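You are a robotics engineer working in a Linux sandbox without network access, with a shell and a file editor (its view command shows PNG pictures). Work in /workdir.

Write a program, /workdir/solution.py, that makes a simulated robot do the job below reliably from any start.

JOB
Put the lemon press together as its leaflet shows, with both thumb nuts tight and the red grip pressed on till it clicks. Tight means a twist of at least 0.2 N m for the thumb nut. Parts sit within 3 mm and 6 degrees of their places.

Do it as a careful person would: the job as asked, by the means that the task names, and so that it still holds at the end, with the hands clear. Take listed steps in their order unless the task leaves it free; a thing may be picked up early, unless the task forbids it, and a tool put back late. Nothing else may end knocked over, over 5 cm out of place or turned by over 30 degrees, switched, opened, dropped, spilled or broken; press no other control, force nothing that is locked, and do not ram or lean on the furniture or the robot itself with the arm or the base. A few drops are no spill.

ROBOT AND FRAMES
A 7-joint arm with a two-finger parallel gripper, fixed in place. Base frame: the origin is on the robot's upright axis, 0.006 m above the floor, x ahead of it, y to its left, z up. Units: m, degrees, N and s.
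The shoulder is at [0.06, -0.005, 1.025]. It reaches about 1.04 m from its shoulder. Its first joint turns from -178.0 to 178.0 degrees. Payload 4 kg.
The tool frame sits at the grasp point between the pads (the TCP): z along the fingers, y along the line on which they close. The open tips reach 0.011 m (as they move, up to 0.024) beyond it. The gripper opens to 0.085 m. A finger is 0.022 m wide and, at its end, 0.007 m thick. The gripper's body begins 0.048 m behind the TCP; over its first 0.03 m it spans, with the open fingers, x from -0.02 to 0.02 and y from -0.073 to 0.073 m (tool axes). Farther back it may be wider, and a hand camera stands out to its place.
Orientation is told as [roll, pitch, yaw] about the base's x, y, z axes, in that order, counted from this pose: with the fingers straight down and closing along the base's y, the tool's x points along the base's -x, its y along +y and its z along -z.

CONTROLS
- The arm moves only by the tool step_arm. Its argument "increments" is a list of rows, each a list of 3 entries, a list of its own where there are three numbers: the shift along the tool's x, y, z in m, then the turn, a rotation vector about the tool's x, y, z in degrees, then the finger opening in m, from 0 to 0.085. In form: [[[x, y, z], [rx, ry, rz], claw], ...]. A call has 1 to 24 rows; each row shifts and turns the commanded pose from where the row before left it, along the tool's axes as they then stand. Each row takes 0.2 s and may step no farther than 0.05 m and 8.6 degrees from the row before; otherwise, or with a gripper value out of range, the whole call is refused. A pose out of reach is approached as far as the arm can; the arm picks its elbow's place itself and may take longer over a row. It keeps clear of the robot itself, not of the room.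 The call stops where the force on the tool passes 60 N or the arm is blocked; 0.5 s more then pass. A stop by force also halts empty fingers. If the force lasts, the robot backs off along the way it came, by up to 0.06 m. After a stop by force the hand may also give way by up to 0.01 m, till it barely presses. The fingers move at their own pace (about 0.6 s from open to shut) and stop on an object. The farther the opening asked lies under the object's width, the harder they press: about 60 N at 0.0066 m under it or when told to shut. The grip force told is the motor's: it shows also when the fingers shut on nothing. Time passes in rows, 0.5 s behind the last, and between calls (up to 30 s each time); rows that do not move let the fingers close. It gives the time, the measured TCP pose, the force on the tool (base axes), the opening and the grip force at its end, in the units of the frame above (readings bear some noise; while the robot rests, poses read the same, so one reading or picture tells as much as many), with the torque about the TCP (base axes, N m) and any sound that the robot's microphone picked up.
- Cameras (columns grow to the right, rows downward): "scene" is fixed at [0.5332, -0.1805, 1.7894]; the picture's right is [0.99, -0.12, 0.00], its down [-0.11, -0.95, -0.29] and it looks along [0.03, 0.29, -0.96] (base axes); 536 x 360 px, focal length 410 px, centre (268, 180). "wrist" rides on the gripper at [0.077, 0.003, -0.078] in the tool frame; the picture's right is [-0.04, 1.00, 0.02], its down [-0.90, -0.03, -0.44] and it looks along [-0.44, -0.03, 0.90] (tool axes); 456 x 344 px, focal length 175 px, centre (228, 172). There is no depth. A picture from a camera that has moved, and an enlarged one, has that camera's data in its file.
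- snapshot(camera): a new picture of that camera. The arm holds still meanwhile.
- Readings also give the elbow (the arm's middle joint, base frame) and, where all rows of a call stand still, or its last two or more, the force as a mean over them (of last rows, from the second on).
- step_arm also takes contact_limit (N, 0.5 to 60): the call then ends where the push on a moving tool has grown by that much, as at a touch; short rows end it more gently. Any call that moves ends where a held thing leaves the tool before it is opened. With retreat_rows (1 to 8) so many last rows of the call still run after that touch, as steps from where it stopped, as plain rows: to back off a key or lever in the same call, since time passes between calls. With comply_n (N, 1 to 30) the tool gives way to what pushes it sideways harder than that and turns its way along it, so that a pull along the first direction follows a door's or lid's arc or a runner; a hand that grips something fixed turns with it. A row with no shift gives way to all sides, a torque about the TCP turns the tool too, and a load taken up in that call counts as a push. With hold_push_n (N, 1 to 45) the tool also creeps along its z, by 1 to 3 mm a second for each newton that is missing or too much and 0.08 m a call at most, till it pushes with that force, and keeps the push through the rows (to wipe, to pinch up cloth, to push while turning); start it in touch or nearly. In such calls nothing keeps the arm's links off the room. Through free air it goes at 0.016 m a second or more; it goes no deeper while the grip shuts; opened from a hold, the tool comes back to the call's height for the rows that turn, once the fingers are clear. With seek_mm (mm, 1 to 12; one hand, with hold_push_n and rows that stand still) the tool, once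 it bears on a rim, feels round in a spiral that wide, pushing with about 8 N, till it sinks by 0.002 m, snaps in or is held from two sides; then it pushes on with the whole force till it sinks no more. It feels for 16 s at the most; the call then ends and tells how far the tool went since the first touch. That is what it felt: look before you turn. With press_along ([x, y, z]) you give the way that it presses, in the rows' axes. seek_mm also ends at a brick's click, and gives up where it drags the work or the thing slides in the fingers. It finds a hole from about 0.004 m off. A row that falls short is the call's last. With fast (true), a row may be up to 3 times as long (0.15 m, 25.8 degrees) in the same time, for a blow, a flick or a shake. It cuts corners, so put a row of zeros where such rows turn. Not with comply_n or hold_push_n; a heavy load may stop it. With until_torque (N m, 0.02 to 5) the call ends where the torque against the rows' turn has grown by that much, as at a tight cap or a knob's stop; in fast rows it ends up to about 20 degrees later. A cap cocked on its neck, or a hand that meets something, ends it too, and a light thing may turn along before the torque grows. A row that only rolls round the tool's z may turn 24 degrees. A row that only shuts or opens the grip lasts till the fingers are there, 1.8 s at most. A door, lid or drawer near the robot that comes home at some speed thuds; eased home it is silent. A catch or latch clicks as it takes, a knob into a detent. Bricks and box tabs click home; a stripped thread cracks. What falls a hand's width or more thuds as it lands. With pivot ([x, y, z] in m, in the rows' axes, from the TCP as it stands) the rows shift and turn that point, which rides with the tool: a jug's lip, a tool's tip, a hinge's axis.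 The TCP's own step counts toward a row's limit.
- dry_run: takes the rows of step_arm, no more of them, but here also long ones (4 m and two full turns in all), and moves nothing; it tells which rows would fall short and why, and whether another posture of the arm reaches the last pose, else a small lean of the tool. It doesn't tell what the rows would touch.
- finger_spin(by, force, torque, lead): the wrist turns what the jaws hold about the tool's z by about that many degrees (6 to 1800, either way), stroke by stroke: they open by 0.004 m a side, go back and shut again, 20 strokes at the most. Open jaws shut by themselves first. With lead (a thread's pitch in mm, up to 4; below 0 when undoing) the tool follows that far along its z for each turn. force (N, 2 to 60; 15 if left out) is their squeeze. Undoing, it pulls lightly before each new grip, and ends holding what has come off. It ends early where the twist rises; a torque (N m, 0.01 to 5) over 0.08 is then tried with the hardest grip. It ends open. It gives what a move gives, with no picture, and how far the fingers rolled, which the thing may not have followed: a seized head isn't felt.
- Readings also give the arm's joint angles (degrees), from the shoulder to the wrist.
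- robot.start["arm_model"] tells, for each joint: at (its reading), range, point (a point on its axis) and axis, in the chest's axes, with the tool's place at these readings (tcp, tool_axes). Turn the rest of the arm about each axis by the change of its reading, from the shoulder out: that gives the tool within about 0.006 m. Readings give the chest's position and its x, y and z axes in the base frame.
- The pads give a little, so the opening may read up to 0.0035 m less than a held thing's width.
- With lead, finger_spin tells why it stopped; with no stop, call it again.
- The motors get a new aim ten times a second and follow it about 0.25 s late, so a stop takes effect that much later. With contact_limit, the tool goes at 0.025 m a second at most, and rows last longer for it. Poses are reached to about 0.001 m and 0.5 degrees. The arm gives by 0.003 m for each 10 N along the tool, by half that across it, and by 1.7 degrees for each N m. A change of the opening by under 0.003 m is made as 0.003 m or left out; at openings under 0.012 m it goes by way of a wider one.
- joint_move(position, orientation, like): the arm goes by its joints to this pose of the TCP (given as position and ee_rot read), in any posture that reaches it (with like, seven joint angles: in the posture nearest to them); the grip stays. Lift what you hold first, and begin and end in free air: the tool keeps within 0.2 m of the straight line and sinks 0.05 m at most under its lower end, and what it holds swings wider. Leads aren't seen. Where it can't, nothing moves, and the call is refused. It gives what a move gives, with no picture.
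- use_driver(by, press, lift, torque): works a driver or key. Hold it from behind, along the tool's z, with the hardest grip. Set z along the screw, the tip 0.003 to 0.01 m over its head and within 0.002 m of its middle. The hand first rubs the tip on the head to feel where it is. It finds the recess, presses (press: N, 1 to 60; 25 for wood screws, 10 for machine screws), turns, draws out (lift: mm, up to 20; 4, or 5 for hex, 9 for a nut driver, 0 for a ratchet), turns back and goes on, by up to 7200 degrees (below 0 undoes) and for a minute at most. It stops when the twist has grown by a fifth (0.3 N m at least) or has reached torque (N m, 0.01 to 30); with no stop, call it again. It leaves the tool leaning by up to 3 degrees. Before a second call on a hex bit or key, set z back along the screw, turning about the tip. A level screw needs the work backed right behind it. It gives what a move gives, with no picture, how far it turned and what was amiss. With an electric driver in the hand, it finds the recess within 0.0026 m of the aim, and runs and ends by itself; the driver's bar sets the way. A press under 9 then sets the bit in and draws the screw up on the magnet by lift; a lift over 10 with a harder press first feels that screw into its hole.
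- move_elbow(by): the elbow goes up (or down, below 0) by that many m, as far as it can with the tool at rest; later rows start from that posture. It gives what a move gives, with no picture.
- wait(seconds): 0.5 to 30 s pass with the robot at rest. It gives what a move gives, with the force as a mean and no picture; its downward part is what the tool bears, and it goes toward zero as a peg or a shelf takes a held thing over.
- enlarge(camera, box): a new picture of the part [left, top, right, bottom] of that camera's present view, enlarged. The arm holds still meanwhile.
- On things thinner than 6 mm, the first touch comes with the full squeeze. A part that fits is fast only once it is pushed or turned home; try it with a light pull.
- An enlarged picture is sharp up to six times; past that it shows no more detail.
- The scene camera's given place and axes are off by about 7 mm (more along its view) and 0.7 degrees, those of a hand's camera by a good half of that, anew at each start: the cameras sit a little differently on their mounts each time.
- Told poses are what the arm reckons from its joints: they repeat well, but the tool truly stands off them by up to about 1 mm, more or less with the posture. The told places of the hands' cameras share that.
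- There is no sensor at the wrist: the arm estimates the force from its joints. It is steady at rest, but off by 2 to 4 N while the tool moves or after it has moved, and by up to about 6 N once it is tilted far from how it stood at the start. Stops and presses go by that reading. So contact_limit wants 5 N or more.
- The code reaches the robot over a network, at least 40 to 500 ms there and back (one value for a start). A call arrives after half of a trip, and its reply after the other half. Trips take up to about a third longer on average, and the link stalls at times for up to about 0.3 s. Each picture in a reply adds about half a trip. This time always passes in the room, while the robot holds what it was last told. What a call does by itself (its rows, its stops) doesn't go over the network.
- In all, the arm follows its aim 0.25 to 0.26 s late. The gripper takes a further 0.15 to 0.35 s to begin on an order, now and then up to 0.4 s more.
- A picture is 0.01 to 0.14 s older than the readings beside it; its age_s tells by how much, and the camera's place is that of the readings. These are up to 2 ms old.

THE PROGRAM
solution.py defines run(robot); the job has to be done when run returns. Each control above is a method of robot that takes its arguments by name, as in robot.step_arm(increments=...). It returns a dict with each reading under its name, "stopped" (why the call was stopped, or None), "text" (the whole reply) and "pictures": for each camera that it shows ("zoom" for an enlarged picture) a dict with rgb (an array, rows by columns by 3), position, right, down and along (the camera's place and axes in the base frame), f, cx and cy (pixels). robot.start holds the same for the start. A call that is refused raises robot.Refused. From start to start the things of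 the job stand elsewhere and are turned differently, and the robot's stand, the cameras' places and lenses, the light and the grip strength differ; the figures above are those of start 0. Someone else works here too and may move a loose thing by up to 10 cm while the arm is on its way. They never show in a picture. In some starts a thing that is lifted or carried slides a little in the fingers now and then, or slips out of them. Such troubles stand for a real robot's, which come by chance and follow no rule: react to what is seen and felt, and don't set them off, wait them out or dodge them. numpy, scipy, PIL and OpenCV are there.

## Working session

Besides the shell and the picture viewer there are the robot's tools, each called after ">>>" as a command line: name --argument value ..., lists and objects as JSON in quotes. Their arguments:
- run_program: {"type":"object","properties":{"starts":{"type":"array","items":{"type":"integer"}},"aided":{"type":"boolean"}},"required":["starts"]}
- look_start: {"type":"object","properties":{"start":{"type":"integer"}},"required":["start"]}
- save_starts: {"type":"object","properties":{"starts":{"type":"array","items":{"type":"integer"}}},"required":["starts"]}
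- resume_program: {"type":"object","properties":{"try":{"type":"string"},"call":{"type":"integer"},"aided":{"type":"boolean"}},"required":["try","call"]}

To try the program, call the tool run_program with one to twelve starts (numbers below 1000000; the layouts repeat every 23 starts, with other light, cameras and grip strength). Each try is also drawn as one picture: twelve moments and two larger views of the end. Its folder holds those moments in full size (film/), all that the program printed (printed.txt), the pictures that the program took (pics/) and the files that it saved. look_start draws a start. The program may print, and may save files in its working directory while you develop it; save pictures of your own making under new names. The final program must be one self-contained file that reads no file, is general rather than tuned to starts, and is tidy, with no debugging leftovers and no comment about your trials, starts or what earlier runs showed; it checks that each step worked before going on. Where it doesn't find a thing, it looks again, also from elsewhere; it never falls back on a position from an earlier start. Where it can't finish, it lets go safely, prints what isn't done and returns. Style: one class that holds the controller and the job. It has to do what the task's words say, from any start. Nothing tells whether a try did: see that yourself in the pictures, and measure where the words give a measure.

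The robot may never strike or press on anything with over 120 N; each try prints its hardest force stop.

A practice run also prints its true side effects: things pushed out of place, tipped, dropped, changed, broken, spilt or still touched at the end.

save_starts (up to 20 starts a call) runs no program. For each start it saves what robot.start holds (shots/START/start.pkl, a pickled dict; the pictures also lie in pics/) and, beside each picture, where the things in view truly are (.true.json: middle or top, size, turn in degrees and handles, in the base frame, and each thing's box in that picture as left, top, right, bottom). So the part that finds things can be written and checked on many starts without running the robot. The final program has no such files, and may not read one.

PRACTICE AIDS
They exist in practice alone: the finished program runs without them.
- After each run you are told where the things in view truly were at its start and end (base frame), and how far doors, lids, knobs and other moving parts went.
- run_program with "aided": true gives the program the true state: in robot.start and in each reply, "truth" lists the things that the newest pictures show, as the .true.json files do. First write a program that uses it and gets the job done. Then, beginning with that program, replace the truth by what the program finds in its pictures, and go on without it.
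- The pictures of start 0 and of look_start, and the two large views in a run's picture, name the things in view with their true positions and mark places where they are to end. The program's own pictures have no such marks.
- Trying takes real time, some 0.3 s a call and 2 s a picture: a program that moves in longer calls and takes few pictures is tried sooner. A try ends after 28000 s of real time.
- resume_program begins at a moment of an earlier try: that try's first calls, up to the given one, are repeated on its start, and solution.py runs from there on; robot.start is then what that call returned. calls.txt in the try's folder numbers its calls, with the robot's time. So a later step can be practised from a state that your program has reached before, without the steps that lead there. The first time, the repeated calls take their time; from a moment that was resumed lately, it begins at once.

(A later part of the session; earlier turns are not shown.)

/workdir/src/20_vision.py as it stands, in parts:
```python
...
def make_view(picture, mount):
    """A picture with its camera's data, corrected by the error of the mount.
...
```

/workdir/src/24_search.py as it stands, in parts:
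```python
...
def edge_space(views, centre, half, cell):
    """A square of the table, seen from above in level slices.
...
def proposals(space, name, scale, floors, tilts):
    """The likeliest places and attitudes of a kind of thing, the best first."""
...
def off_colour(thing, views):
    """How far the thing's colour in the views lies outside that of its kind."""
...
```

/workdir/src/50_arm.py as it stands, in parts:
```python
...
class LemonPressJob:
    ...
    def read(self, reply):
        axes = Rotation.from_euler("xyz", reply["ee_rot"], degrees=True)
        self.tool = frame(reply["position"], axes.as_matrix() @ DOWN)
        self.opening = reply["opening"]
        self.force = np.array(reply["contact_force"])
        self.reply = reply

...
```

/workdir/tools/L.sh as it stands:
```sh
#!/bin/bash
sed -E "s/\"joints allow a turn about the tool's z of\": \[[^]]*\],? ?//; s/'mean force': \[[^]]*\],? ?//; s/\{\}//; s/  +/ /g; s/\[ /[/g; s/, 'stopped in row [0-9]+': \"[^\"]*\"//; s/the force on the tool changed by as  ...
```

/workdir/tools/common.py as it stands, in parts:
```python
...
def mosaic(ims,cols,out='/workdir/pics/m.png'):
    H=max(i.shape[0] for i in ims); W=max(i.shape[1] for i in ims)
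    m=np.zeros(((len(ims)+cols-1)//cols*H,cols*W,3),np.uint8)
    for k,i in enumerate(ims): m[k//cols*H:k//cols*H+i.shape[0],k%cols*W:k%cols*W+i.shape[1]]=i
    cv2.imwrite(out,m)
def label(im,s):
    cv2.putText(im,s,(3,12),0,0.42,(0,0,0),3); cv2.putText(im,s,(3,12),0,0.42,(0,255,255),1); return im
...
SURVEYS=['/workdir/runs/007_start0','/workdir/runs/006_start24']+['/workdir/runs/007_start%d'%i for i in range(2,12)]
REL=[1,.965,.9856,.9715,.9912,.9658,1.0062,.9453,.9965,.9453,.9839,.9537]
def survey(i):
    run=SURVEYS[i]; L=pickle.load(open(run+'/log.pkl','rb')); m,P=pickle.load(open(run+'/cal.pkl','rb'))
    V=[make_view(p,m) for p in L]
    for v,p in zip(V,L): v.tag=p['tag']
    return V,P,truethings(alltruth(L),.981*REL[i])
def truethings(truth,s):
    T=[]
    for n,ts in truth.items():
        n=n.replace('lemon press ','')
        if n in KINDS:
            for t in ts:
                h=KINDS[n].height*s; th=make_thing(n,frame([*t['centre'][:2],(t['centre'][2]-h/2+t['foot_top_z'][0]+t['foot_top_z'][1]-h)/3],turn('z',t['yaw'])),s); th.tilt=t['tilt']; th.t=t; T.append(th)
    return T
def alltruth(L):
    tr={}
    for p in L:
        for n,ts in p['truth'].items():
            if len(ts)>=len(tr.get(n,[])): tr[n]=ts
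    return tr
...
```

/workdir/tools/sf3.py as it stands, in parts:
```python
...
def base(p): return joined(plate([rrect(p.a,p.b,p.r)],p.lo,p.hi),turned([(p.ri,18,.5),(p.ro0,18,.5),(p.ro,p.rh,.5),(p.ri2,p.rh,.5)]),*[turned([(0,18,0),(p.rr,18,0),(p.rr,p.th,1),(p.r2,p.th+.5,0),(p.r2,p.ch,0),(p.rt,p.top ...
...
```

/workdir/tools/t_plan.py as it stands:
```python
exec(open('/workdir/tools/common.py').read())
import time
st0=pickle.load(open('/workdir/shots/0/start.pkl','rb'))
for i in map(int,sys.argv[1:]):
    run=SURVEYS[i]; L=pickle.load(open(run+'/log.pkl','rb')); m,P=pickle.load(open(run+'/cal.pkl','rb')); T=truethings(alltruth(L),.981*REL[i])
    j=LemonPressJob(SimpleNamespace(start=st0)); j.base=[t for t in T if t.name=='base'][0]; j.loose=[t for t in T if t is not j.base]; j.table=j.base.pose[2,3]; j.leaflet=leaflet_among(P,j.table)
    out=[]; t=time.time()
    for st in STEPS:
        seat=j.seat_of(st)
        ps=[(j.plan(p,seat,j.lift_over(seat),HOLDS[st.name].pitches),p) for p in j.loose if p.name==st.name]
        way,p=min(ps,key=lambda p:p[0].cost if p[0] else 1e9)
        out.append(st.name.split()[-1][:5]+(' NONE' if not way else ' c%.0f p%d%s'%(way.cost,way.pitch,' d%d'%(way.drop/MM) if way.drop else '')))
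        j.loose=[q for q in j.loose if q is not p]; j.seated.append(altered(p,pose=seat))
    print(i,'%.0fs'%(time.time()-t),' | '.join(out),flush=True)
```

View /workdir/start0/pics/000_scene.png

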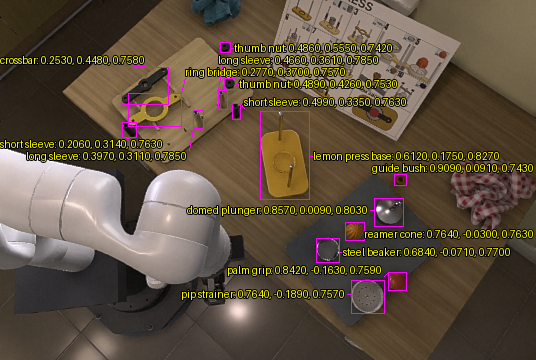

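```bash
cd /workdir && tools/L.sh runs/009_start3 | sed -n '120,520p' | grep -vE "travel|held free|settle" | cut -c1-200 | awk '/=====/{n++} n==1||n==3||n==4||n==7||n==9||n==11' | head -190
```

```text
===== ring bridge
plan 2.8 0 0 0.0 0.085 cpu 0.081
 refit ring bridge p79 d=[0.12 -1.23 -0.86] r=[0. 0. 0.] sup 0.66 ev 351 sd [0.09 0.12 0.2 ] vs truth [-1.5 -0. -1.8] tilt 0
 refit ring bridge p80 d=[-0.04 -0.03 0.13] r=[0. 0. -0.] sup 0.64 ev 491 sd [0.07 0.1 0.15] vs truth [-1.6 -0.1 -1.7] tilt 0
#162 t196 take<main n4 [250.4 360.5 767.1] e[1. -1.4 0.5] 0.2 F[-0.7 0.6 2.1] T[-0.34 0.11 0.09] o85.1 g0 
 refit ring bridge p81 d=[0.02 -0.03 0.04] r=[0. 0. -0.] sup 0.64 ev 640 sd [0.06 0.09 0.12] vs truth [-1.5 -0.1 -1.6] tilt 0
#164 t198 set_claw<take n1 [250.4 360.5 767.1] e[1. -1.4 0.5] 0.3 F[-0.5 0.8 2.2] T[-0.29 0.1 0.08] o70.7 g32 
 held ring bridge p82 d=[-0.18 1.18 0.1 ] r=[0.2 -0.1 -0.1] sup 0.68 ev 135 sd [0.2 0.15 0.2 ] vs truth [-1.4 -0.5 -1.7] tilt 0
#166 t200 take<main n3 [250.1 361. 806.9] e[0.7 -0.9 0.3] 0.2 F[-0.5 1. -0.8] T[-0.15 -0.09 -0.06] o70.7 g32 
 held ring bridge p83 d=[0.13 0.25 0.18] r=[0.4 0.3 0.2] sup 0.49 ev 98 sd [0.21 0.17 0.21] vs truth [-1.4 -0.9 -1.1] tilt 0
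 base base p89 d=[0.4 -0.57 -1.22] r=[0. 0. 0.3] sup 0.43 ev 541 sd [0.06 0.06 0.11] vs truth [-1.2 0.7 -1.8] tilt 0
 guide base p89 d=[0.21 -0.24 -0.28] r=[0. 0. 0.] sup 0.59 ev 81 sd [0.14 0.1 0.24] 
 guide base p89 d=[0.16 -0.13 -0.22] r=[0. 0. 0.] sup 0.50 ev 68 sd [0.11 0.26 0.26] 
 held ring bridge p90 d=[-0.1 -0.41 -0.13] r=[-0.1 -0.3 0. ] sup 0.67 ev 134 sd [0.2 0.16 0.21] vs truth [-1.2 0.8 -2.2] tilt 1
#178 t211 put<main n1 [484.2 200.6 936.7] e[0.7 -0.9 0.9] 0.2 F[-0.7 0.9 0.2] T[-0.09 0.1 0.03] o70.7 g31 
#183 t216 lower<put n9 [484. 201.7 923.4] e[1. -0.5 1.1] 0.4 F[-1.3 0.4 0. ] T[-0.04 -0.11 0.08] o70.7 g31 
#184 t221 lower<put n20 [482.9 201.4 825. ] e[-0.1 -0.8 0.8] 0.2 F[-1.5 -0.2 0.1] T[-0.05 -0.36 0.08] o70.7 g31 
#185 t223 lower<put n6 [483.5 202. 822.2] e[0.5 -0.2 3.8] 0.4 F[-2.5 -1.1 4.5] T[0.06 -0.17 0.11] o70.7 g31 
foot 77.936 of 78.0 0.0
#187 t225 set_claw<put n1 [483.4 202. 822.2] e[0.4 -0.2 3.8] 0.4 F[-1.9 -1.3 0.6] T[0.23 -0.37 0.13] o77.3 g0 
#188 t227 put<main n3 [483.2 201.5 839.7] e[0.2 -0.7 1.3] 0.3 F[-0.9 -0.4 0.4] T[0.02 -0.1 -0.07] o77.3 g0 
#189 t228 put<main n4 [482.8 201.2 935.2] e[-0.2 -1. 1.3] 0.4 F[-0.5 1.3 -0.1] T[-0.17 0.08 0.06] o77.3 g0 
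 seated ring bridge p94 d=[-0.12 0.92 -0.18] r=[0.2 -0.1 0.2] sup 0.61 ev 302 sd [0.1 0.13 0.28] vs truth [-1.2 0.4 -1.8] tilt 0
===== reamer cone
plan 8.563 0 90 0.006 0.058 cpu 0.622
 refit reamer cone p111 d=[-0.52 -0.95 -0.32] r=[0. 0. 0.] sup 0.63 ev 72 sd [0.45 0.26 0.85] vs truth [-1.1 1.7 -1.2] tilt 0
 refit reamer cone p112 d=[-0.06 -0.08 -0.14] r=[0. 0. 0.] sup 0.65 ev 111 sd [0.41 0.21 0.74] vs truth [-1.1 1.6 -1.4] tilt 0
#236 t290 take<main n10 [750.8 -21.4 770.8] e[-0.1 -1. 0.8] 0.1 F[0.4 -0.5 0.9] T[-0.04 0.1 0.06] o58.1 g0 
 refit reamer cone p113 d=[-0.04 -0.07 -0.08] r=[0. 0. 0.] sup 0.64 ev 147 sd [0.36 0.18 0.57] vs truth [-1.2 1.6 -1.4] tilt 0
#238 t292 set_claw<take n1 [750.9 -21.7 771.4] e[0. -1.3 1.4] 0.2 F[0.4 0. 1.1] T[-0.11 0.06 0.09] o40.7 g31 
 held reamer cone p114 d=[0.07 0.72 -0. ] r=[0. 0. 0.] sup 0.69 ev 32 sd [0.47 0.39 0.28] vs truth [-1.2 1.8 -1.4] tilt 0
#240 t294 take<main n3 [750.4 -21.3 811.5] e[-0.5 -0.9 1.5] 0.2 F[-0.5 -0.6 -1. ] T[0.17 -0.03 -0.12] o40.7 g31 
 held reamer cone p115 d=[0.06 0.08 0.01] r=[0. -0. -0.] sup 0.72 ev 34 sd [0.47 0.39 0.28] vs truth [-1.6 1.2 -1.3] tilt 0
 base base p119 d=[-0.46 -0.81 -0.43] r=[0. 0. -0.4] sup 0.38 ev 384 sd [0.08 0.08 0.23] vs truth [-1.9 0.8 -1.6] tilt 0
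 guide pip strainer p119 d=[-0.11 0.15 0.38] r=[0. 0. 0.] sup 0.63 ev 294 sd [0.09 0.08 0.21] vs truth [-1.4 1.1 -1.5] tilt 0
 held reamer cone p120 d=[0.25 -0.2 0.03] r=[0. -0. 0.] sup 0.69 ev 33 sd [0.47 0.39 0.28] vs truth [-1.2 0.3 -0.5] tilt 0
#250 t306 put<main n18 [483.4 203.3 862. ] e[0.7 -0.1 -0.4] 0.2 F[-0.2 -0.5 2.1] T[-0.23 -0.03 0.13] o40.7 g31 
#255 t312 lower<put n8 [482.4 203.3 851.1] e[0.7 -0.6 -0.2] 0.5 F[-0.1 0.2 0.6] T[-0.28 0.09 0.11] o40.7 g31 
#256 t313 lower<put n3 [482.6 203.6 848.7] e[0.9 -0.3 0. ] 0.3 F[-0.9 -1.4 1.9] T[0.06 0.03 0.12] o40.7 g31 
foot 92.953 of 89.5 0.006
#258 t315 set_claw<put n1 [482.5 203.6 848.4] e[0.8 -0.3 -0.3] 0.4 F[-1. -1.4 2. ] T[0.08 0.03 0.12] o46.6 g0 
#259 t317 put<main n3 [482.7 203.4 868.7] e[1. -0.5 0. ] 0.4 F[-0.3 0.2 -0.4] T[-0.21 0.11 0. ] o46.6 g0 
#260 t318 put<main n3 [481.7 204.3 947.8] e[-0. 0.4 0.6] 0.4 F[-1.2 0.1 1.1] T[-0.24 -0.15 0.17] o46.6 g0 
 seated reamer cone p124 d=[-0.24 0.13 0.65] r=[0.3 0.4 90. ] sup 0.58 ev 66 sd [0.45 0.37 0.97] vs truth [-1.5 1.2 -0.8] tilt 0
===== domed plunger
plan 1.244 20 330 0.0 0.026 cpu 0.133
 refit domed plunger p126 d=[-0.06 -0.86 -1.19] r=[0. 0. 0.] sup 0.48 ev 180 sd [0.1 0.07 0.32] vs truth [-1.3 1.3 -2.1] tilt 0
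 refit domed plunger p127 d=[0.01 -0.05 -0.16] r=[0. 0. 0.] sup 0.49 ev 277 sd [0.08 0.06 0.28] vs truth [-1.2 1.2 -2.2] tilt 0
#271 t333 take<main n15 [825. 22.8 835.8] e[0.9 -0.8 0.2] 0.2 F[-0.6 -2.6 2. ] T[0.22 0.13 0.17] o26.6 g0 
 refit domed plunger p128 d=[-0. -0.05 -0.05] r=[0. 0. 0.] sup 0.48 ev 353 sd [0.08 0.05 0.23] vs truth [-1.3 1.2 -2.3] tilt 0
#273 t335 set_claw<take n1 [825.2 22.6 836.3] e[1.1 -1. 0.7] 0.3 F[-0.6 -2.5 2. ] T[0.18 0.19 0.16] o10.7 g40 
 held domed plunger p129 d=[-0.11 0.48 -0.05] r=[0.2 -0.2 0.1] sup 0.59 ev 92 sd [0.25 0.22 0.28] vs truth [-1.3 1.5 -2.3] tilt 0
#275 t337 take<main n3 [825.1 22.1 876.5] e[1. -1.5 0.9] 0.2 F[0.2 0.2 -1. ] T[-0.05 0.28 -0.09] o10.7 g40 
 held domed plunger p130 d=[-0.03 -0.48 -0.02] r=[-0. -0.1 -0. ] sup 0.61 ev 96 sd [0.24 0.22 0.28] vs truth [-1.3 1.6 -2.1] tilt 0
 base base p134 d=[0.55 1.2 0.77] r=[0. 0. 0.3] sup 0.48 ev 365 sd [0.09 0.15 0.28] vs truth [-1.3 2. -0.9] tilt 0
 guide pip strainer p134 d=[-0.07 -0.56 0.05] r=[0. 0. 0.] sup 0.75 ev 242 sd [0.08 0.08 0.3 ] vs truth [-0.8 1.6 -1.1] tilt 0
 held domed plunger p135 d=[0.1 0.2 0.04] r=[-0. 0.1 -0. ] sup 0.50 ev 78 sd [0.24 0.23 0.28] vs truth [-1.4 0.8 -1.8] tilt 0
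#285 t351 put<main n17 [483.6 201.5 931.9] e[1.7 -0.8 0. ] 0.2 F[0.2 -1.3 -1. ] T[0. 0.16 0.18] o10.7 g39 
#290 t357 lower<put n9 [482. 202.6 919.5] e[1.8 -0.6 -0.6] 0.6 F[-0.6 0. -0.7] T[0.04 0.03 0.15] o10.7 g40 
#291 t358 lower<put n1 [482. 202.9 918.1] e[1.8 -0.3 0. ] 0.5 F[-0.8 -0.5 -0.9] T[0.04 0.04 0.29] o10.7 g40 
#292 t360 lower<put n7 [482.2 202.6 911.1] e[2. -0.6 -0.4] 0.5 F[0.1 -1.7 -0.3] T[0.21 0.29 0.23] o10.7 g40 
foot 88.461 of 92.0 0.0
#294 t362 set_claw<put n1 [482.3 202.6 911.2] e[2.1 -0.6 -0.3] 0.5 F[0.3 -1.7 0.3] T[0.15 0.27 0.22] o15.2 g0 
#295 t363 put<main n3 [481.7 202.6 930.8] e[1.5 -0.6 -0.7] 0.4 F[0.2 0. -0.2] T[-0.28 0.15 0.09] o15.2 g0 
#296 t364 put<main n3 [481.4 203.1 1014.1] e[1.2 -0.1 0.4] 0.4 F[0.6 0.4 1.9] T[-0.19 0.05 0.07] o15.2 g0 
 seated domed plunger p139 d=[0.32 0.62 -2.36] r=[-0. 0.1 -29.6] sup 0.50 ev 203 sd [0.12 0.12 0.32] vs truth [-1.4 1.2 -0.5] tilt 0
===== crossbar
plan 1.025 0 0 0.0 0.052 cpu 0.081
 refit crossbar p171 d=[-0.1 -0.61 -0.17] r=[0. 0. -0.1] sup 0.51 ev 194 sd [0.18 0.11 0.29] vs truth [-2.1 -0.2 -1.9] tilt 0
 refit crossbar p172 d=[-0.07 0.08 -0.17] r=[0. 0. 0.] sup 0.53 ev 297 sd [0.15 0.09 0.23] vs truth [-2.2 -0.1 -2.1] tilt 0
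#379 t467 take<main n5 [192.3 435.9 774.7] e[2.5 1. 0.3] 0.2 F[-0.3 0.4 -0.1] T[-0.24 0.22 -0.06] o52.5 g0 
 refit crossbar p173 d=[-0.09 -0.06 -0.04] r=[0. 0. -0.] sup 0.53 ev 393 sd [0.13 0.08 0.18] vs truth [-2.3 -0.2 -2.1] tilt 0
#381 t469 set_claw<take n1 [192.2 435.9 774.7] e[2.4 1. 0.3] 0.3 F[-1.1 0.7 0.4] T[-0.27 0.06 -0.07] o35.5 g36 
 held crossbar p174 d=[-0.09 -1.53 0.05] r=[-0.2 -0.1 4.7] sup 0.38 ev 58 sd [0.25 0.23 0.27] vs truth [-2.6 -0.7 -0.1] tilt 2
#383 t471 take<main n3 [191.8 436. 815. ] e[2. 1.1 0.6] 0.1 F[-0.6 0.2 -2.4] T[-0.32 -0.01 0.03] o35.5 g36 
 held crossbar p175 d=[0.54 -0.17 0.06] r=[-0.1 -0.1 0.3] sup 0.42 ev 65 sd [0.26 0.23 0.27] vs truth [-1.5 -0.8 -0.9] tilt 2
 base base p181 d=[0.38 0.21 0.44] r=[0. 0. -0.1] sup 0.39 ev 357 sd [0.07 0.08 0.15] vs truth [-1.4 1.9 -1. ] tilt 0
 guide base p181 d=[0.11 -1.3 -0.53] r=[0. 0. 0.] sup 0.48 ev 66 sd [0.11 0.11 0.3 ] 
 guide base p181 d=[-0.15 -0.61 -0.56] r=[0. 0. 0.] sup 0.39 ev 54 sd [0.18 0.29 0.32] 
 held crossbar p182 d=[0.45 -0.24 0.19] r=[-0.1 -0.1 -0.3] sup 0.38 ev 60 sd [0.26 0.22 0.26] vs truth [-1. -0.1 -1.1] tilt 2
#395 t482 put<main n4 [484.7 204.1 944. ] e[1.5 0.7 -0.7] 0.2 F[-0.1 -0.7 1.3] T[-0.13 -0.14 -0.08] o35.5 g36 
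#398 t486 lower<put n9 [483.7 202.7 934.2] e[2. 0.1 1. ] 0.5 F[2.8 -3.1 3.7] T[0.04 0.25 0.31] o35.5 g36 
#399 t488 lower<put n3 [483.2 202.6 930.6] e[1.5 -0. 11.8] 0.8 F[-1.1 -1.9 0.2] T[0.05 -0.18 0.27] o35.5 g36 {'stopped': "stopped in row 3: touch"}
foot 182.48 of 168.0 0.0
#401 t490 set_claw<put n1 [483.4 203.5 930.6] e[0.2 0.9 -0. ] 0.9 F[-0.4 -0.7 0.7] T[-0.03 0.17 0.2 ] o41.1 g0 
#402 t491 put<main n3 [483.2 203.4 951.4] e[-0. 0.8 0.8] 0.9 F[-1. -1.2 -1.3] T[-0.06 -0.01 0.32] o41.1 g0 
#403 t492 put<main n1 [483.4 203.8 978.8] e[0.2 1.2 0.7] 0.8 F[-1.7 -0.6 0.2] T[-0.08 -0.15 0.17] o41.1 g0 
 seated crossbar p186 d=[-0.12 0.14 -0.62] r=[-0.4 -1.7 -0.4] sup 0.59 ev 209 sd [0.16 0.18 0.27] vs truth [-1.7 1.1 -0.9] tilt 0
===== thumb nut
plan 0.517 0 60 0.0 0.043 cpu 0.043
 refit thumb nut p203 d=[0.45 -0.7 0.65] r=[0. 0. -19.3] sup 0.63 ev 72 sd [0.18 0.22 0.48] vs truth [-1.6 0.4 -0.9] tilt 0
 refit thumb nut p204 d=[0.04 0. -0.21] r=[0. 0. -2.3] sup 0.72 ev 118 sd [0.13 0.2 0.36] vs truth [-1.5 0.4 -1.1] tilt 0
#450 t547 take<main n6 [390.9 398.8 772.1] e[-0.6 -0.6 0.1] 0.1 F[-1.6 -0.1 1.6] T[0.12 -0.29 0.19] o42.5 g0 
 refit thumb nut p205 d=[0.02 0.05 -0.24] r=[0. 0. -0.2] sup 0.68 ev 146 sd [0.11 0.19 0.29] vs truth [-1.5 0.5 -1.3] tilt 0
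#452 t550 set_claw<take n1 [390.9 399.2 772.7] e[-0.6 -0.2 0.7] 0.2 F[-1.6 -0.1 1.5] T[0.11 -0.29 0.2 ] o28.5 g52 
 held thumb nut p206 d=[0.2 0.29 -0.05] r=[-0. -0.1 0.1] sup 0.80 ev 41 sd [0.32 0.21 0.28] vs truth [-0.8 0.2 -1.3] tilt 0
#454 t552 take<main n3 [390.8 398.5 812.3] e[-0.7 -0.9 0.3] 0.1 F[-1. 0.5 -0.1] T[-0.07 -0.05 -0.05] o28.5 g52 
 held thumb nut p207 d=[-0.02 0.27 -0.04] r=[-0. -0.1 0.1] sup 0.85 ev 44 sd [0.32 0.2 0.28] vs truth [-1.1 0.4 -1.6] tilt 0
 base base p211 d=[-0.62 -0.39 0.19] r=[0. 0. -0.6] sup 0.46 ev 287 sd [0.17 0.16 0.22] vs truth [-2. 1. -1.6] tilt 0
 guide base p211 d=[0.03 -0.16 -0.08] r=[0. 0. -0.] sup 0.54 ev 59 sd [0.13 0.2 0.28] 
 held thumb nut p212 d=[0.14 0.19 -0.03] r=[-0. -0. -0.] sup 0.67 ev 34 sd [0.32 0.21 0.28] vs truth [-1. 0.4 -1.4] tilt 1
#464 t563 put<main n1 [506.4 262.2 949.1] e[-0.2 -0.2 0.3] 0.2 F[-1.5 -0.7 0.7] T[0. -0.2 0.27] o28.5 g52 
#469 t568 lower<put n8 [507. 262. 936.9] e[-0.4 -1. 0.3] 0.3 F[0.2 -0.6 1.8] T[-0.11 0.32 0.2 ] o28.5 g52 
#470 t570 lower<put n1 [507. 262. 936.9] e[-0.4 -1. 3.7] 0.3 F[0.1 -2.5 6.1] T[-0.13 0.44 0.22] o28.5 g52 
#471 t571 lower<put n10 [507. 262. 936.9] e[-0.4 -1. 13.2] 0.3 F[0.7 -1.2 0.8] T[-0.05 0.49 0.2 ] o28.5 g52 {'stopped': "stopped in row 4: touch"}
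foot 184.773 of 178.0 0.0
#473 t636 put<main n0 [507. 262.8 932.7] e[0. 0.8 -4.2] 120.0 F[0. -0.6 0.8] T[-0.04 0.25 0.08] o42.2 g0 {'fingers rolled': 960.0, 'strokes': 6}
 {'by': 1800, 'force': 20, 'torque': 0.3, 'lead': 1.25} []
#475 t698 put<main n0 [506.9 262.3 930.6] e[-0.1 0.3 -6.3] 119.5 F[-0.9 -1.2 0.7] T[0.2 0.02 0.08] o42.2 g0 {'fingers rolled': 720.0, 'strokes': 5}
 {'by': 1800, 'force': 20, 'torque': 0.3, 'lead': 1.25} []
#477 t749 put<main n0 [506.9 262.8 929. ] e[-0.1 0.8 -7.9] 99.9 F[-0.8 -0.6 -1.1] T[0.16 -0.07 0.01] o42.2 g0 {'stopped': 'the twist at the wrist rose to the torque asked for', 'fingers rolled': 373.0
 {'by': 1800, 'force': 20, 'torque': 0.3, 'lead': 1.25} []
#479 t751 set_claw<put n1 [506.9 262.8 929.1] e[0. -0. 0.1] 0.0 F[-0.6 -0.5 -1.2] T[0.14 -0.03 -0.02] o31.8 g0 
#480 t752 put<main n3 [506.7 262.6 949.5] e[-0.2 -0.2 0.5] 0.1 F[-0.4 -0.5 -0.1] T[-0.01 -0.08 -0.09] o31.8 g0 
#481 t753 put<main n1 [506.7 262.7 949.3] e[-0.2 -0.1 -0.1] 0.0 F[-0.6 -0.6 0. ] T[0. -0.09 -0.08] o31.8 g0 
 seated thumb nut p219 d=[-0.03 0.43 -0.15] r=[0.4 0.4 19. ] sup 0.75 ev 78 sd [0.33 0.31 0.3 ] vs truth [-1.2 1. -0.6] tilt 0
===== palm grip
plan 0.285 0 150 0.0 0.056 cpu 0.229
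 refit palm grip p239 d=[-0.16 -1.09 -0.12] r=[0. 0. 0.] sup 0.84 ev 89 sd [0.25 0.23 0.53] vs truth [-1.2 1.8 -1.3] tilt 0
 refit palm grip p240 d=[0.02 0.01 -0.03] r=[0. 0. 0.] sup 0.84 ev 132 sd [0.22 0.21 0.44] vs truth [-1.1 1.8 -1.3] tilt 0
#533 t982 take<main n8 [652. 6.5 772.3] e[-0.9 -0.3 -0.3] 0.3 F[-0.9 -1.3 2.1] T[0.01 -0.19 0.12] o55.5 g0 
 refit palm grip p241 d=[0.01 -0.03 -0.02] r=[0. 0. 0.] sup 0.82 ev 170 sd [0.19 0.19 0.35] vs truth [-1.1 1.8 -1.3] tilt 0
#535 t984 set_claw<take n1 [652.1 6.5 772.9] e[-0.8 -0.3 0.3] 0.2 F[-0.9 -1.4 2. ] T[0.01 -0.19 0.11] o39.6 g31 
 held palm grip p242 d=[0.14 0.43 -0.02] r=[-0. -0.1 -0. ] sup 0.69 ev 31 sd [0.38 0.3 0.27] vs truth [-1.3 1.4 -1.3] tilt 0
#537 t986 take<main n3 [652.3 6.3 812.9] e[-0.6 -0.5 0.3] 0.2 F[-1.5 0.6 -0.9] T[-0.14 -0.02 0.17] o39.6 g32 
 held palm grip p243 d=[0.2 0.3 0.06] r=[-0. 0. 0.] sup 0.77 ev 31 sd [0.38 0.31 0.27] vs truth [-0.2 0.8 -1.3] tilt 0
 base base p247 d=[-0.48 0.78 0.31] r=[0. 0. -0.5] sup 0.54 ev 242 sd [0.15 0.17 0.34] vs truth [-0.9 2.3 -1. ] tilt 0
 guide domed plunger p247 d=[-0.02 -1.12 0.06] r=[0. -0. 0.] sup 0.35 ev 70 sd [0.16 0.15 0.27] vs truth [-1. 1.4 -0.5] tilt 0
 held palm grip p248 d=[-0.21 -0.17 0. ] r=[0. -0. -0.] sup 0.76 ev 34 sd [0.37 0.29 0.27] vs truth [-1.2 0.8 -1. ] tilt 0
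#547 t996 put<main n1 [483.2 204.5 970.5] e[0.6 0.6 0.1] 0.1 F[-1.3 -0.4 0.4] T[0. -0.05 0.02] o39.6 g32 
#552 t1002 lower<put n8 [483.1 203.3 958.2] e[0.5 -0. -0.6] 0.3 F[-0.4 -0.7 1.3] T[0.12 0.12 0.19] o39.6 g31 
#553 t1003 lower<put n1 [483.4 203.4 956.3] e[0.8 0.1 -0.8] 0.3 F[-0.9 -0.7 0.1] T[0.12 0.07 0.09] o39.6 g32 
#554 t1005 lower<put n6 [483.2 203.7 952.7] e[0.6 0.4 1.4] 0.2 F[-1.3 -0.9 4.3] T[0. 0. 0.06] o39.6 g32 
```

```bash
cd /workdir && ls shots | tr '\n' ' '; python3 - <<'E'
import json,glob,collections
c=collections.Counter()
for f in glob.glob('shots/*/pics/*scene.true.json'):
    d=json.load(open(f)); 
    ts=d if isinstance(d,list) else d.get('things',d)
    for t in ts: c[t['name']]+=1
print(c)
E
tail -5 runs/009_start3/printed.txt
```

```text
0 1 10 11 2 23 24 25 26 27 28 29 3 30 31 32 33 34 4 46 47 48 49 5 50 51 52 53 6 7 8 9 Counter({'short sleeve': 64, 'long sleeve': 64, 'thumb nut': 64, 'lemon press base': 32, 'steel beaker': 32, 'ring bridge': 32, 'pip strainer': 32, 'reamer cone': 32, 'domed plunger': 32, 'crossbar': 32, 'guide bush': 32, 'palm grip': 32, 'peg board': 20, 'draining board': 9, 'lemon press leaflet': 2})
```

View /workdir/runs/009_start3/film.png

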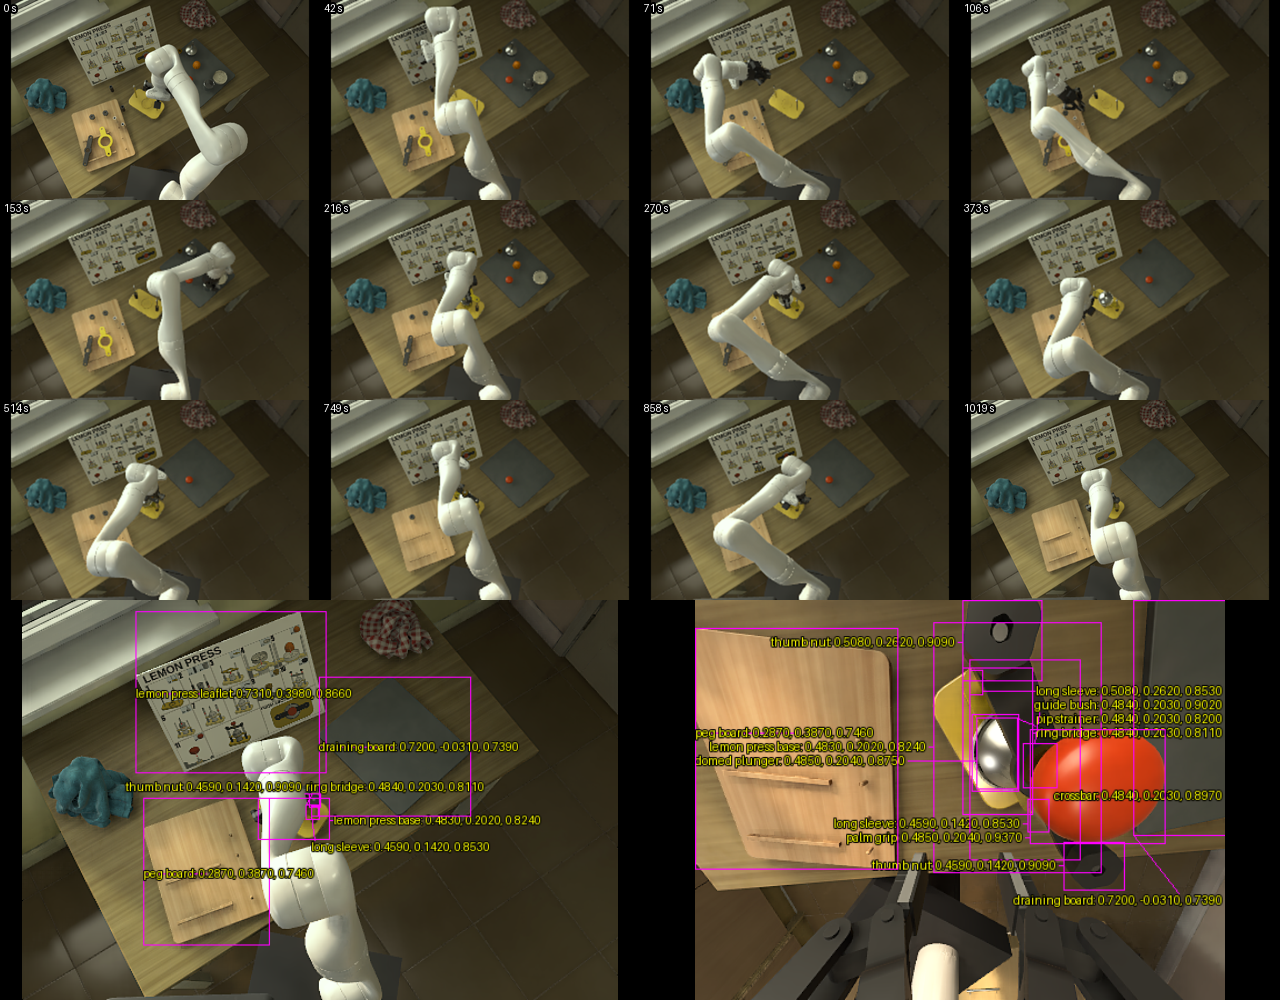

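```bash
cd /workdir && sed -i 's/\.981\*REL/.977*REL/' tools/common.py tools/t_plan.py && cat > tools/t_first.py <<'E'
exec(open('/workdir/tools/common.py').read())
ims=[]
for i in (0,1,4,5,8,9):
    L=pickle.load(open(SURVEYS[i]+'/log.pkl','rb'))
    if i==0: print([p['tag'] for p in L])
    ims+=[label(np.ascontiguousarray(p['rgb'][:,:,::-1]),str(i)) for p in L[:3]]
mosaic(ims,3); m=cv2.imread('pics/m.png'); cv2.imwrite('pics/m.png',cv2.resize(m,None,fx=.75,fy=.75,interpolation=cv2.INTER_AREA))
E
timeout 100 python3 tools/t_first.py
```

```text
['first <module>.run', 'first <module>.run', 'first <module>.run', 'wide run.shots', 'tile run.shots', 'tile run.shots', 'wide run.shots', 'tile run.shots', 'tile run.shots', 'wide run.shots', 'tile run.shots', 'tile run.shots', 'wide run.shots', 'tile run.shots', 'tile run.shots', 'wide run.shots', 'tile run.shots', 'tile run.shots', 'wide run.shots', 'tile run.shots', 'tile run.shots', 'wide run.shots', 'tile run.shots', 'tile run.shots', 'wide run.shots', 'tile run.shots', 'tile run.shots', 'wide run.shots', 'tile run.shots', 'tile run.shots', 'wide run.shots', 'tile run.shots', 'tile run.shots', 'wide <module>.run', 'tile <module>.run', 'wide <module>.run', 'tile <module>.run']
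```

View /workdir/pics/m.png

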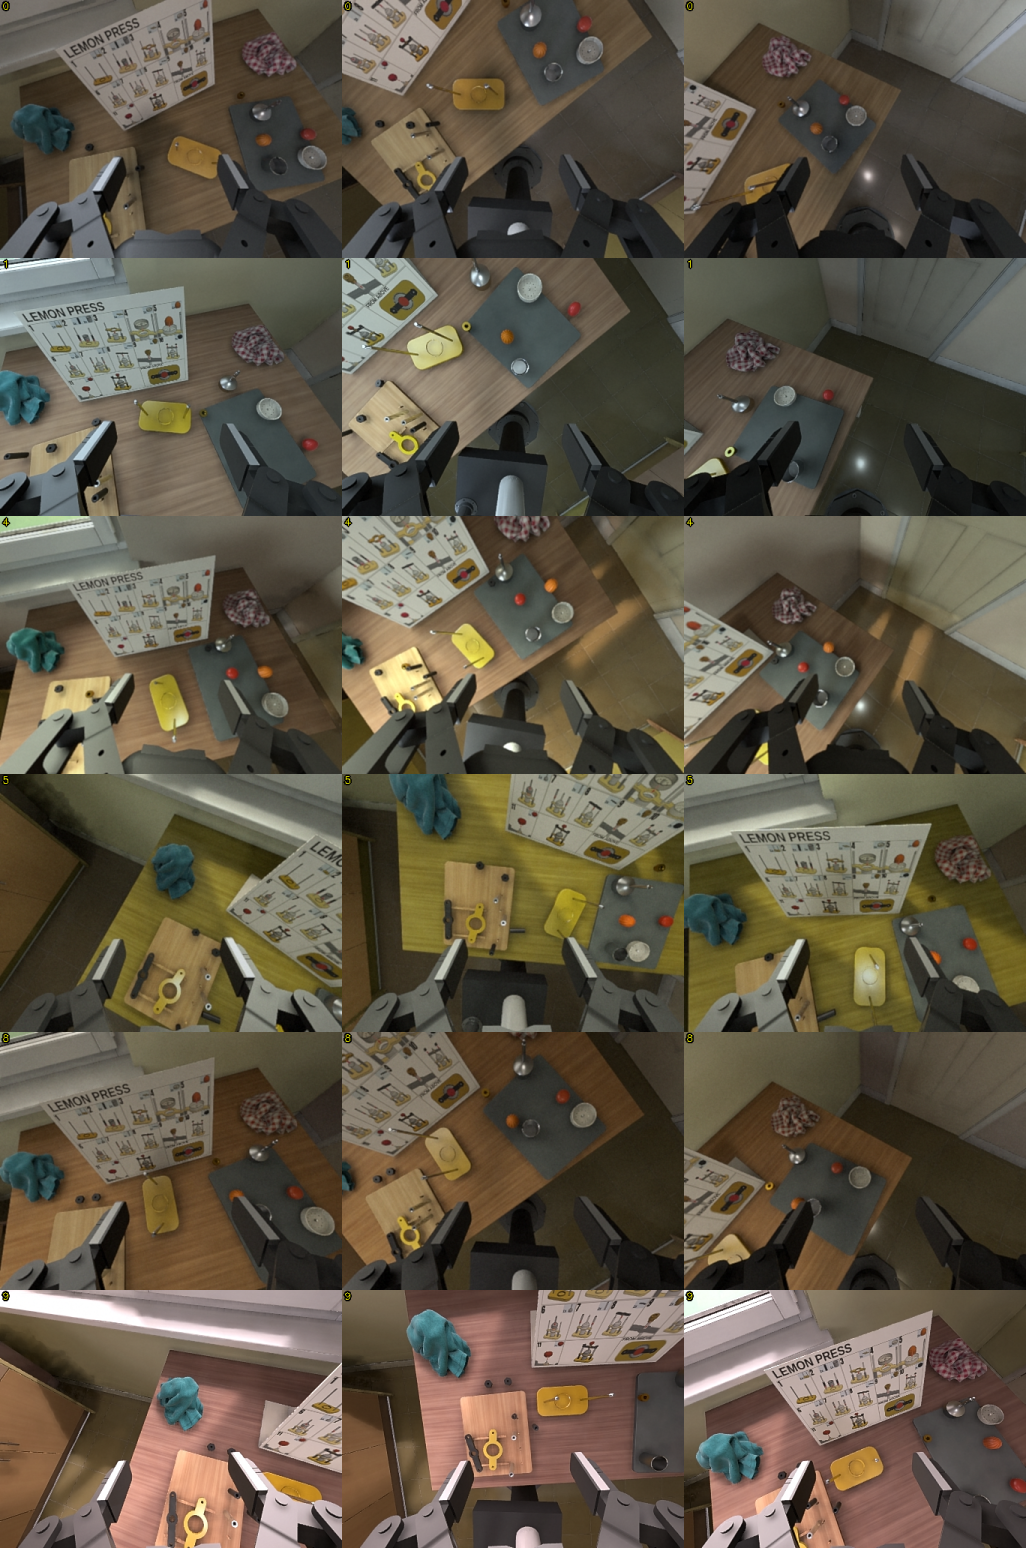

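```bash
cd /workdir && cat solution.py; cat runs/010_start3/printed.txt | cut -c1-170 | head -50; grep -n finger_spin runs/009_start3/calls.txt | cut -c1-150
```

```text
import numpy as np
def run(robot):
    def go(d,c,**k): return robot.step_arm(increments=[[[0,0,0],[0,0,d],c]],**k)
    def tr():
        t=robot.snapshot(camera='wrist')['truth']; return [(x['name'][-4:],x['yaw']) for x in t if x['name'] in('thumb nut','lemon press base')]
    r=go(0,0); print(r['opening'],r['grasp_force'],r['torque'],tr())
    for d,n in ((2,6),(-2,16),(2,24)):
        o=[]
        for i in range(n):
            r=go(d,0); o.append('%.0f:%.2f%s'%(r['ee_rot'][2],r['torque'][2],r.get('heard','')))
            if i%4==3 or i==n-1: o.append(str([b for a,b in tr()]))
        print(d,*o)
0.0281 53.2 [-0.75, -0.66, 0.2] [('base', -112.0), (' nut', 56.0), (' nut', 174.0)]
2 29:0.21 27:0.39 26:0.28 24:0.30 [-112.0, 56.0, 169.0] 22:0.42 20:0.55 [-112.0, 56.0, 166.0]
-2 20:-0.30 22:-0.15 24:-0.33 26:-0.02 [-112.0, 56.0, 174.0] 28:0.10 30:0.15 32:0.18 35:0.03 [-112.0, 56.0, -177.0] 37:0.00 39:0.24 41:0.15 43:0.10 [-112.0, 56.0, -169.0]
2 49:0.22 47:0.12 45:0.14 43:0.04 [-112.0, 56.0, -168.0] 41:0.28 39:0.36 37:0.10 35:0.08 [-112.0, 56.0, -175.0] 33:0.13 31:0.33 29:0.31 27:0.50 [-112.0, 56.0, 179.0] 25:0
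473:473 636.2 s finger_spin
475:475 697.7 s finger_spin
477:477 749.0 s finger_spin
514:514 858.1 s finger_spin
516:516 920.6 s finger_spin
518:518 963.5 s finger_spin
```

```bash
cd /workdir && cat > tools/t_base.py <<'E'
exec(open('/workdir/tools/common.py').read())
import time
cv2.setNumThreads(1)
for i in map(int,sys.argv[1:]):
    L=pickle.load(open(SURVEYS[i]+'/log.pkl','rb')); T=truethings(alltruth(L),.977*REL[i]); base=[t for t in T if t.name=='base'][0]
    V=[make_view(p,np.zeros(6)) for p in L[:3]]; t0=time.time()
    sp=edge_space(V,np.array([.55,0,0]),.6,4*MM)
    pr=list(itertools.islice(proposals(sp,'base',.96,np.arange(.70,.79,.016),[0]),12))
    out=[]
    for p in pr:
        d=np.linalg.norm((p.pose-base.pose)[:2,3])
        out.append('%s%.2f/%.2f'%('*' if d<.02 else '',p.score,off_colour(p,V)))
    print(i,'%.0fs'%(time.time()-t0),((pr[0].pose-base.pose)[:3,3]/MM).round(),' '.join(out).replace('0.','.'),flush=True)
E
(timeout 280 python3 tools/t_base.py 0 1 2 3 4 5 > /tmp/a.txt 2>&1 & timeout 280 python3 tools/t_base.py 6 7 8 9 10 11 > /tmp/b.txt 2>&1; wait); cat /tmp/a.txt /tmp/b.txt
```

```text
0 3s [-2.  1. -6.] *.33/.00 *.23/.00 .20/.20 *.20/.00 .20/.25 *.19/.00 .19/.13 .19/.02 .18/.20 .18/.03 .18/.36 .18/.55
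1 2s [  2.   5. -10.] *.39/.00 *.29/.00 *.25/.00 .22/.30 .21/.09 .21/.74 .21/.24 .20/.25 .20/1.12 .20/.23 .19/.18 .19/.00
2 2s [-4. -0.  7.] *.36/.00 *.24/.00 *.21/.00 .20/.10 .19/.24 .19/.13 .18/.10 .18/.06 .18/.12 .18/.00 .18/.15 .17/.26
3 2s [-10.  -2.  11.] *.36/.00 *.24/.00 .22/.00 .22/.13 .21/.00 .21/.06 .21/.00 *.20/.00 .20/.26 .20/.00 .19/.00 .19/.08
4 2s [ 2.  9. -7.] *.35/.00 *.22/.00 .22/.18 .22/.00 *.22/.00 .21/.16 .21/.00 .20/.17 .20/.04 .20/.13 .20/.04 .20/.00
5 2s [-10.   5.  -3.] *.25/.00 .20/.00 .18/.00 *.18/.00 .17/.00 .17/.18 .16/.21 .16/.22 .16/.00 .16/.19 .16/.21 .15/.12
6 2s [3. 3. 5.] *.30/.00 *.19/.00 .19/.00 .19/.18 *.18/.00 .18/.14 .18/.00 .17/.00 .17/.00 .17/.00 .17/.35 .17/.00
7 2s [  3.   6. -17.] *.32/.00 .25/.08 .23/.08 *.20/.00 .20/.08 *.20/.00 .19/.05 .18/.09 .18/.10 .18/.06 .18/.13 .17/.06
8 2s [ 4.  0. 13.] *.32/.00 *.21/.00 .20/.00 *.19/.00 .19/.00 .19/.00 .19/.14 .19/.00 .18/.00 .18/.04 .18/.00 .18/.01
9 2s [ 2.  2. -5.] *.43/.00 *.24/.00 .24/.15 .24/.14 *.22/.00 .22/.39 .21/.14 .21/.40 .20/.41 .19/.21 .19/.27 .19/.14
10 2s [ -2.   3. -19.] *.32/.00 .25/.08 *.25/.00 .24/.08 .22/.07 .22/.08 .21/.08 *.21/.00 .20/.39 .19/.71 .19/.34 .19/.98
11 2s [ 2. -2. -5.] *.35/.00 .25/.00 .23/.00 .21/.00 .20/.00 .19/.16 .19/.00 .19/.00 .18/.25 *.18/.00 .18/.00 .18/.18
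```

```bash
cd /workdir && cat > solution.py <<'E'
import numpy as np
def run(robot):
    def go(d,c,**k): return robot.step_arm(increments=[[[0,0,0],[0,0,d],c]],**k)
    def tr():
        t=robot.snapshot(camera='wrist')['truth']; return [x['yaw'] for x in t if x['name'] in('thumb nut','lemon press base')][::2]
    r=go(0,0); print(tr())
    for i in range(2): go(-21,0)
    a=-42; o=[]
    for i in range(34):
        r=go(3,0); a+=3; h=r.get('heard','')
        T=[robot.wait(seconds=0.5)['torque'][2] for k in range(10)]
        o.append('%d:%.2f(%.2f)%s%s'%(a,np.mean(T),np.std(T),h,tr() if i%2 else ''))
    print(*o)
E
```

```text
(no output)
```

>>> resume_program --try "009_start3" --call 518 --aided true

```text
start 3: the program ran to its end; ended at 1437 s after 395 calls; force stops 0; side effects: press nut is still touched; picture: runs/011_start3/film.png
truly, at the start (base frame, m): lemon press base middle [0.484, 0.202, 0.824], turned -112.0 degrees; steel beaker middle [0.637, -0.098, 0.769], turned -170.0 degrees; short sleeve middle [0.526, 0.398, 0.762], turned 60.0 degrees; short sleeve middle [0.432, 0.314, 0.762], turned -139.0 degrees; ring bridge middle [0.251, 0.362, 0.756], turned -151.0 degrees; pip strainer middle [0.699, -0.155, 0.756], turned 67.0 degrees; reamer cone middle [0.752, -0.022, 0.762], turned -49.0 degrees; domed plunger middle [0.829, 0.022, 0.801], turned 159.0 degrees; long sleeve middle [0.338, 0.287, 0.783], turned -68.0 degrees; long sleeve middle [0.36, 0.332, 0.783], turned -66.0 degrees; crossbar middle [0.192, 0.435, 0.757], turned -176.0 degrees; guide bush middle [0.816, 0.082, 0.754], turned 154.0 degrees; thumb nut middle [0.393, 0.399, 0.752], turned -168.0 degrees; thumb nut middle [0.36, 0.46,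 0.752], turned 127.0 degrees; palm grip middle [0.654, 0.005, 0.758], turned -44.0 degrees; peg board middle [0.287, 0.387, 0.746], turned -59.0 degrees
truly, at the end (base frame, m): lemon press base middle [0.484, 0.202, 0.824], turned -114.0 degrees; steel beaker middle [0.484, 0.202, 0.775], turned -98.0 degrees; short sleeve middle [0.51, 0.261, 0.779], turned 61.0 degrees; short sleeve middle [0.457, 0.143, 0.779], turned 41.0 degrees; ring bridge middle [0.484, 0.202, 0.811], turned -114.0 degrees; pip strainer middle [0.484, 0.203, 0.82], turned -69.0 degrees; domed plunger middle [0.484, 0.203, 0.875], turned -143.0 degrees; long sleeve middle [0.51, 0.261, 0.853], turned -69.0 degrees; long sleeve middle [0.457, 0.142, 0.853], turned -60.0 degrees; crossbar middle [0.484, 0.202, 0.897], turned -114.0 degrees; guide bush middle [0.484, 0.203, 0.902], turned 127.0 degrees; thumb nut middle [0.51, 0.261, 0.909], turned 55.0 degrees; thumb nut middle [0.458, 0.143, 0.909], turned 131.0 degrees; palm grip middle [0.654, 0.005, 0.758], turned -44.0 degrees; peg board middle [0.287, 0.387, 0.746], turned -59.0 degrees; draining board middle [0.72, -0.031, 0.739], turned -37.0 degrees
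[-112.0]
-39:-0.04(0.03) -36:0.07(0.02)[-112.0, -149.0] -33:-0.03(0.02) -30:-0.07(0.03)[-112.0, -155.0] -27:-0.16(0.03) -24:0.05(0.05)[-112.0, -160.0] -21:0.08(0.10) -18:-0.14(0.08)[-112.0, -165.0] -15:0.12(0.07) -12:0.13(0.05)[-112.0] -9:0.16(0.09) -6:-0.01(0.12)[-113.0] -3:0.01(0.10) 0:0.13(0.06)[-112.0] 3:0.06(0.10) 6:0.03(0.14)[-112.0] 9:0.08(0.16) 12:0.31(0.22)[-112.0] 15:0.13(0.21) 18:0.05(0.26)[-112.0, 170.0] 21:0.04(0.33) 24:-0.18(0.28)[-113.0, 165.0] 27:0.12(0.34) 30:0.16(0.27)[-113.0, 159.0] 33:0.26(0.29) 36:0.51(0.29)[-113.0, 153.0] 39:0.27(0.30) 42:0.11(0.19)[-113.0, 147.0] 45:0.24(0.25) 48:0.32(0.33)[-113.0, 142.0] 51:0.37(0.21) 54:0.32(0.26)[-113.0, 136.0] 57:0.35(0.21) 60:0.32(0.29)[-114.0, 131.0]
```

```bash
cd /workdir && cat > solution.py <<'E'
import numpy as np
def run(robot):
    def go(d,c,**k): return robot.step_arm(increments=[[[0,0,0],[0,0,d],c]],**k)
    def tr():
        t=robot.snapshot(camera='wrist')['truth']; return [x['yaw'] for x in t if x['name']=='lemon press base' or x['name']=='thumb nut' and x['centre'][1]<.2]
    print(tr())
    for tq in (.3,.3,.4,.4,.5,.5,.6,.7,.8,1.0,1.2,1.5):
        r=robot.finger_spin(by=30,force=20,torque=tq,lead=1.25)
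        print(tq,r['stopped'],r.get('fingers rolled'),r.get('strokes'),r.get('heard'),tr())
E
```

```text
(no output)
```

>>> resume_program --try "009_start3" --call 518 --aided true

```text
start 3: the program ran to its end; ended at 1116 s after 25 calls; force stops 0; side effects: the hand isn't clear of press base; picture: runs/012_start3/film.png
truly, at the start (base frame, m): lemon press base middle [0.484, 0.202, 0.824], turned -112.0 degrees; steel beaker middle [0.637, -0.098, 0.769], turned -170.0 degrees; short sleeve middle [0.526, 0.398, 0.762], turned 60.0 degrees; short sleeve middle [0.432, 0.314, 0.762], turned -139.0 degrees; ring bridge middle [0.251, 0.362, 0.756], turned -151.0 degrees; pip strainer middle [0.699, -0.155, 0.756], turned 67.0 degrees; reamer cone middle [0.752, -0.022, 0.762], turned -49.0 degrees; domed plunger middle [0.829, 0.022, 0.801], turned 159.0 degrees; long sleeve middle [0.338, 0.287, 0.783], turned -68.0 degrees; long sleeve middle [0.36, 0.332, 0.783], turned -66.0 degrees; crossbar middle [0.192, 0.435, 0.757], turned -176.0 degrees; guide bush middle [0.816, 0.082, 0.754], turned 154.0 degrees; thumb nut middle [0.393, 0.399, 0.752], turned -168.0 degrees; thumb nut middle [0.36, 0.46, 0.752], turned 127.0 degrees; palm grip middle [0.654, 0.005, 0.758], turned -44.0 degrees; peg board middle [0.287, 0.387, 0.746], turned -59.0 degrees
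truly, at the end (base frame, m): lemon press base middle [0.483, 0.203, 0.824], turned -115.0 degrees; steel beaker middle [0.483, 0.204, 0.775], turned -100.0 degrees; short sleeve middle [0.455, 0.146, 0.779], turned 40.0 degrees; ring bridge middle [0.483, 0.204, 0.811], turned -115.0 degrees; pip strainer middle [0.483, 0.205, 0.82], turned -70.0 degrees; domed plunger middle [0.483, 0.205, 0.875], turned -144.0 degrees; long sleeve middle [0.511, 0.262, 0.853], turned -70.0 degrees; long sleeve middle [0.455, 0.145, 0.853], turned -61.0 degrees; crossbar middle [0.483, 0.204, 0.897], turned -115.0 degrees; guide bush middle [0.483, 0.204, 0.902], turned 126.0 degrees; thumb nut middle [0.51, 0.262, 0.909], turned 54.0 degrees; thumb nut middle [0.455, 0.145, 0.909], turned 117.0 degrees; palm grip middle [0.654, 0.005, 0.758], turned -44.0 degrees; peg board middle [0.287, 0.387, 0.746], turned -59.0 degrees; draining board middle [0.72, -0.031, 0.739], turned -37.0 degrees; lemon press leaflet middle [0.731, 0.398, 0.866], turned -53.0 degrees
[-112.0, 174.0]
0.3 the twist at the wrist rose to the torque asked for 1.0 2 None [-112.0, 166.0]
0.3 the twist at the wrist rose to the torque asked for 0.0 2 None [-112.0, 165.0]
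0.4 the twist at the wrist rose to the torque asked for 10.0 2 None [-112.0, 157.0]
0.4 the twist at the wrist rose to the torque asked for 1.0 2 None [-112.0, 154.0]
0.5 the twist at the wrist rose to the torque asked for 1.0 2 None [-112.0, 152.0]
0.5 the twist at the wrist rose to the torque asked for 1.0 2 None [-112.0, 151.0]
0.6 the twist at the wrist rose to the torque asked for 1.0 2 None [-112.0, 149.0]
0.7 the twist at the wrist rose to the torque asked for 1.0 2 None [-112.0, 144.0]
0.8 the twist at the wrist rose to the torque asked for 1.0 2 None [-112.0, 139.0]
1.0 the twist at the wrist rose to the torque asked for 1.0 2 None [-113.0, 133.0]
1.2 None 30.0 1 None [-114.0, 120.0]
1.5 None 30.0 1 None [-115.0, 117.0]
```

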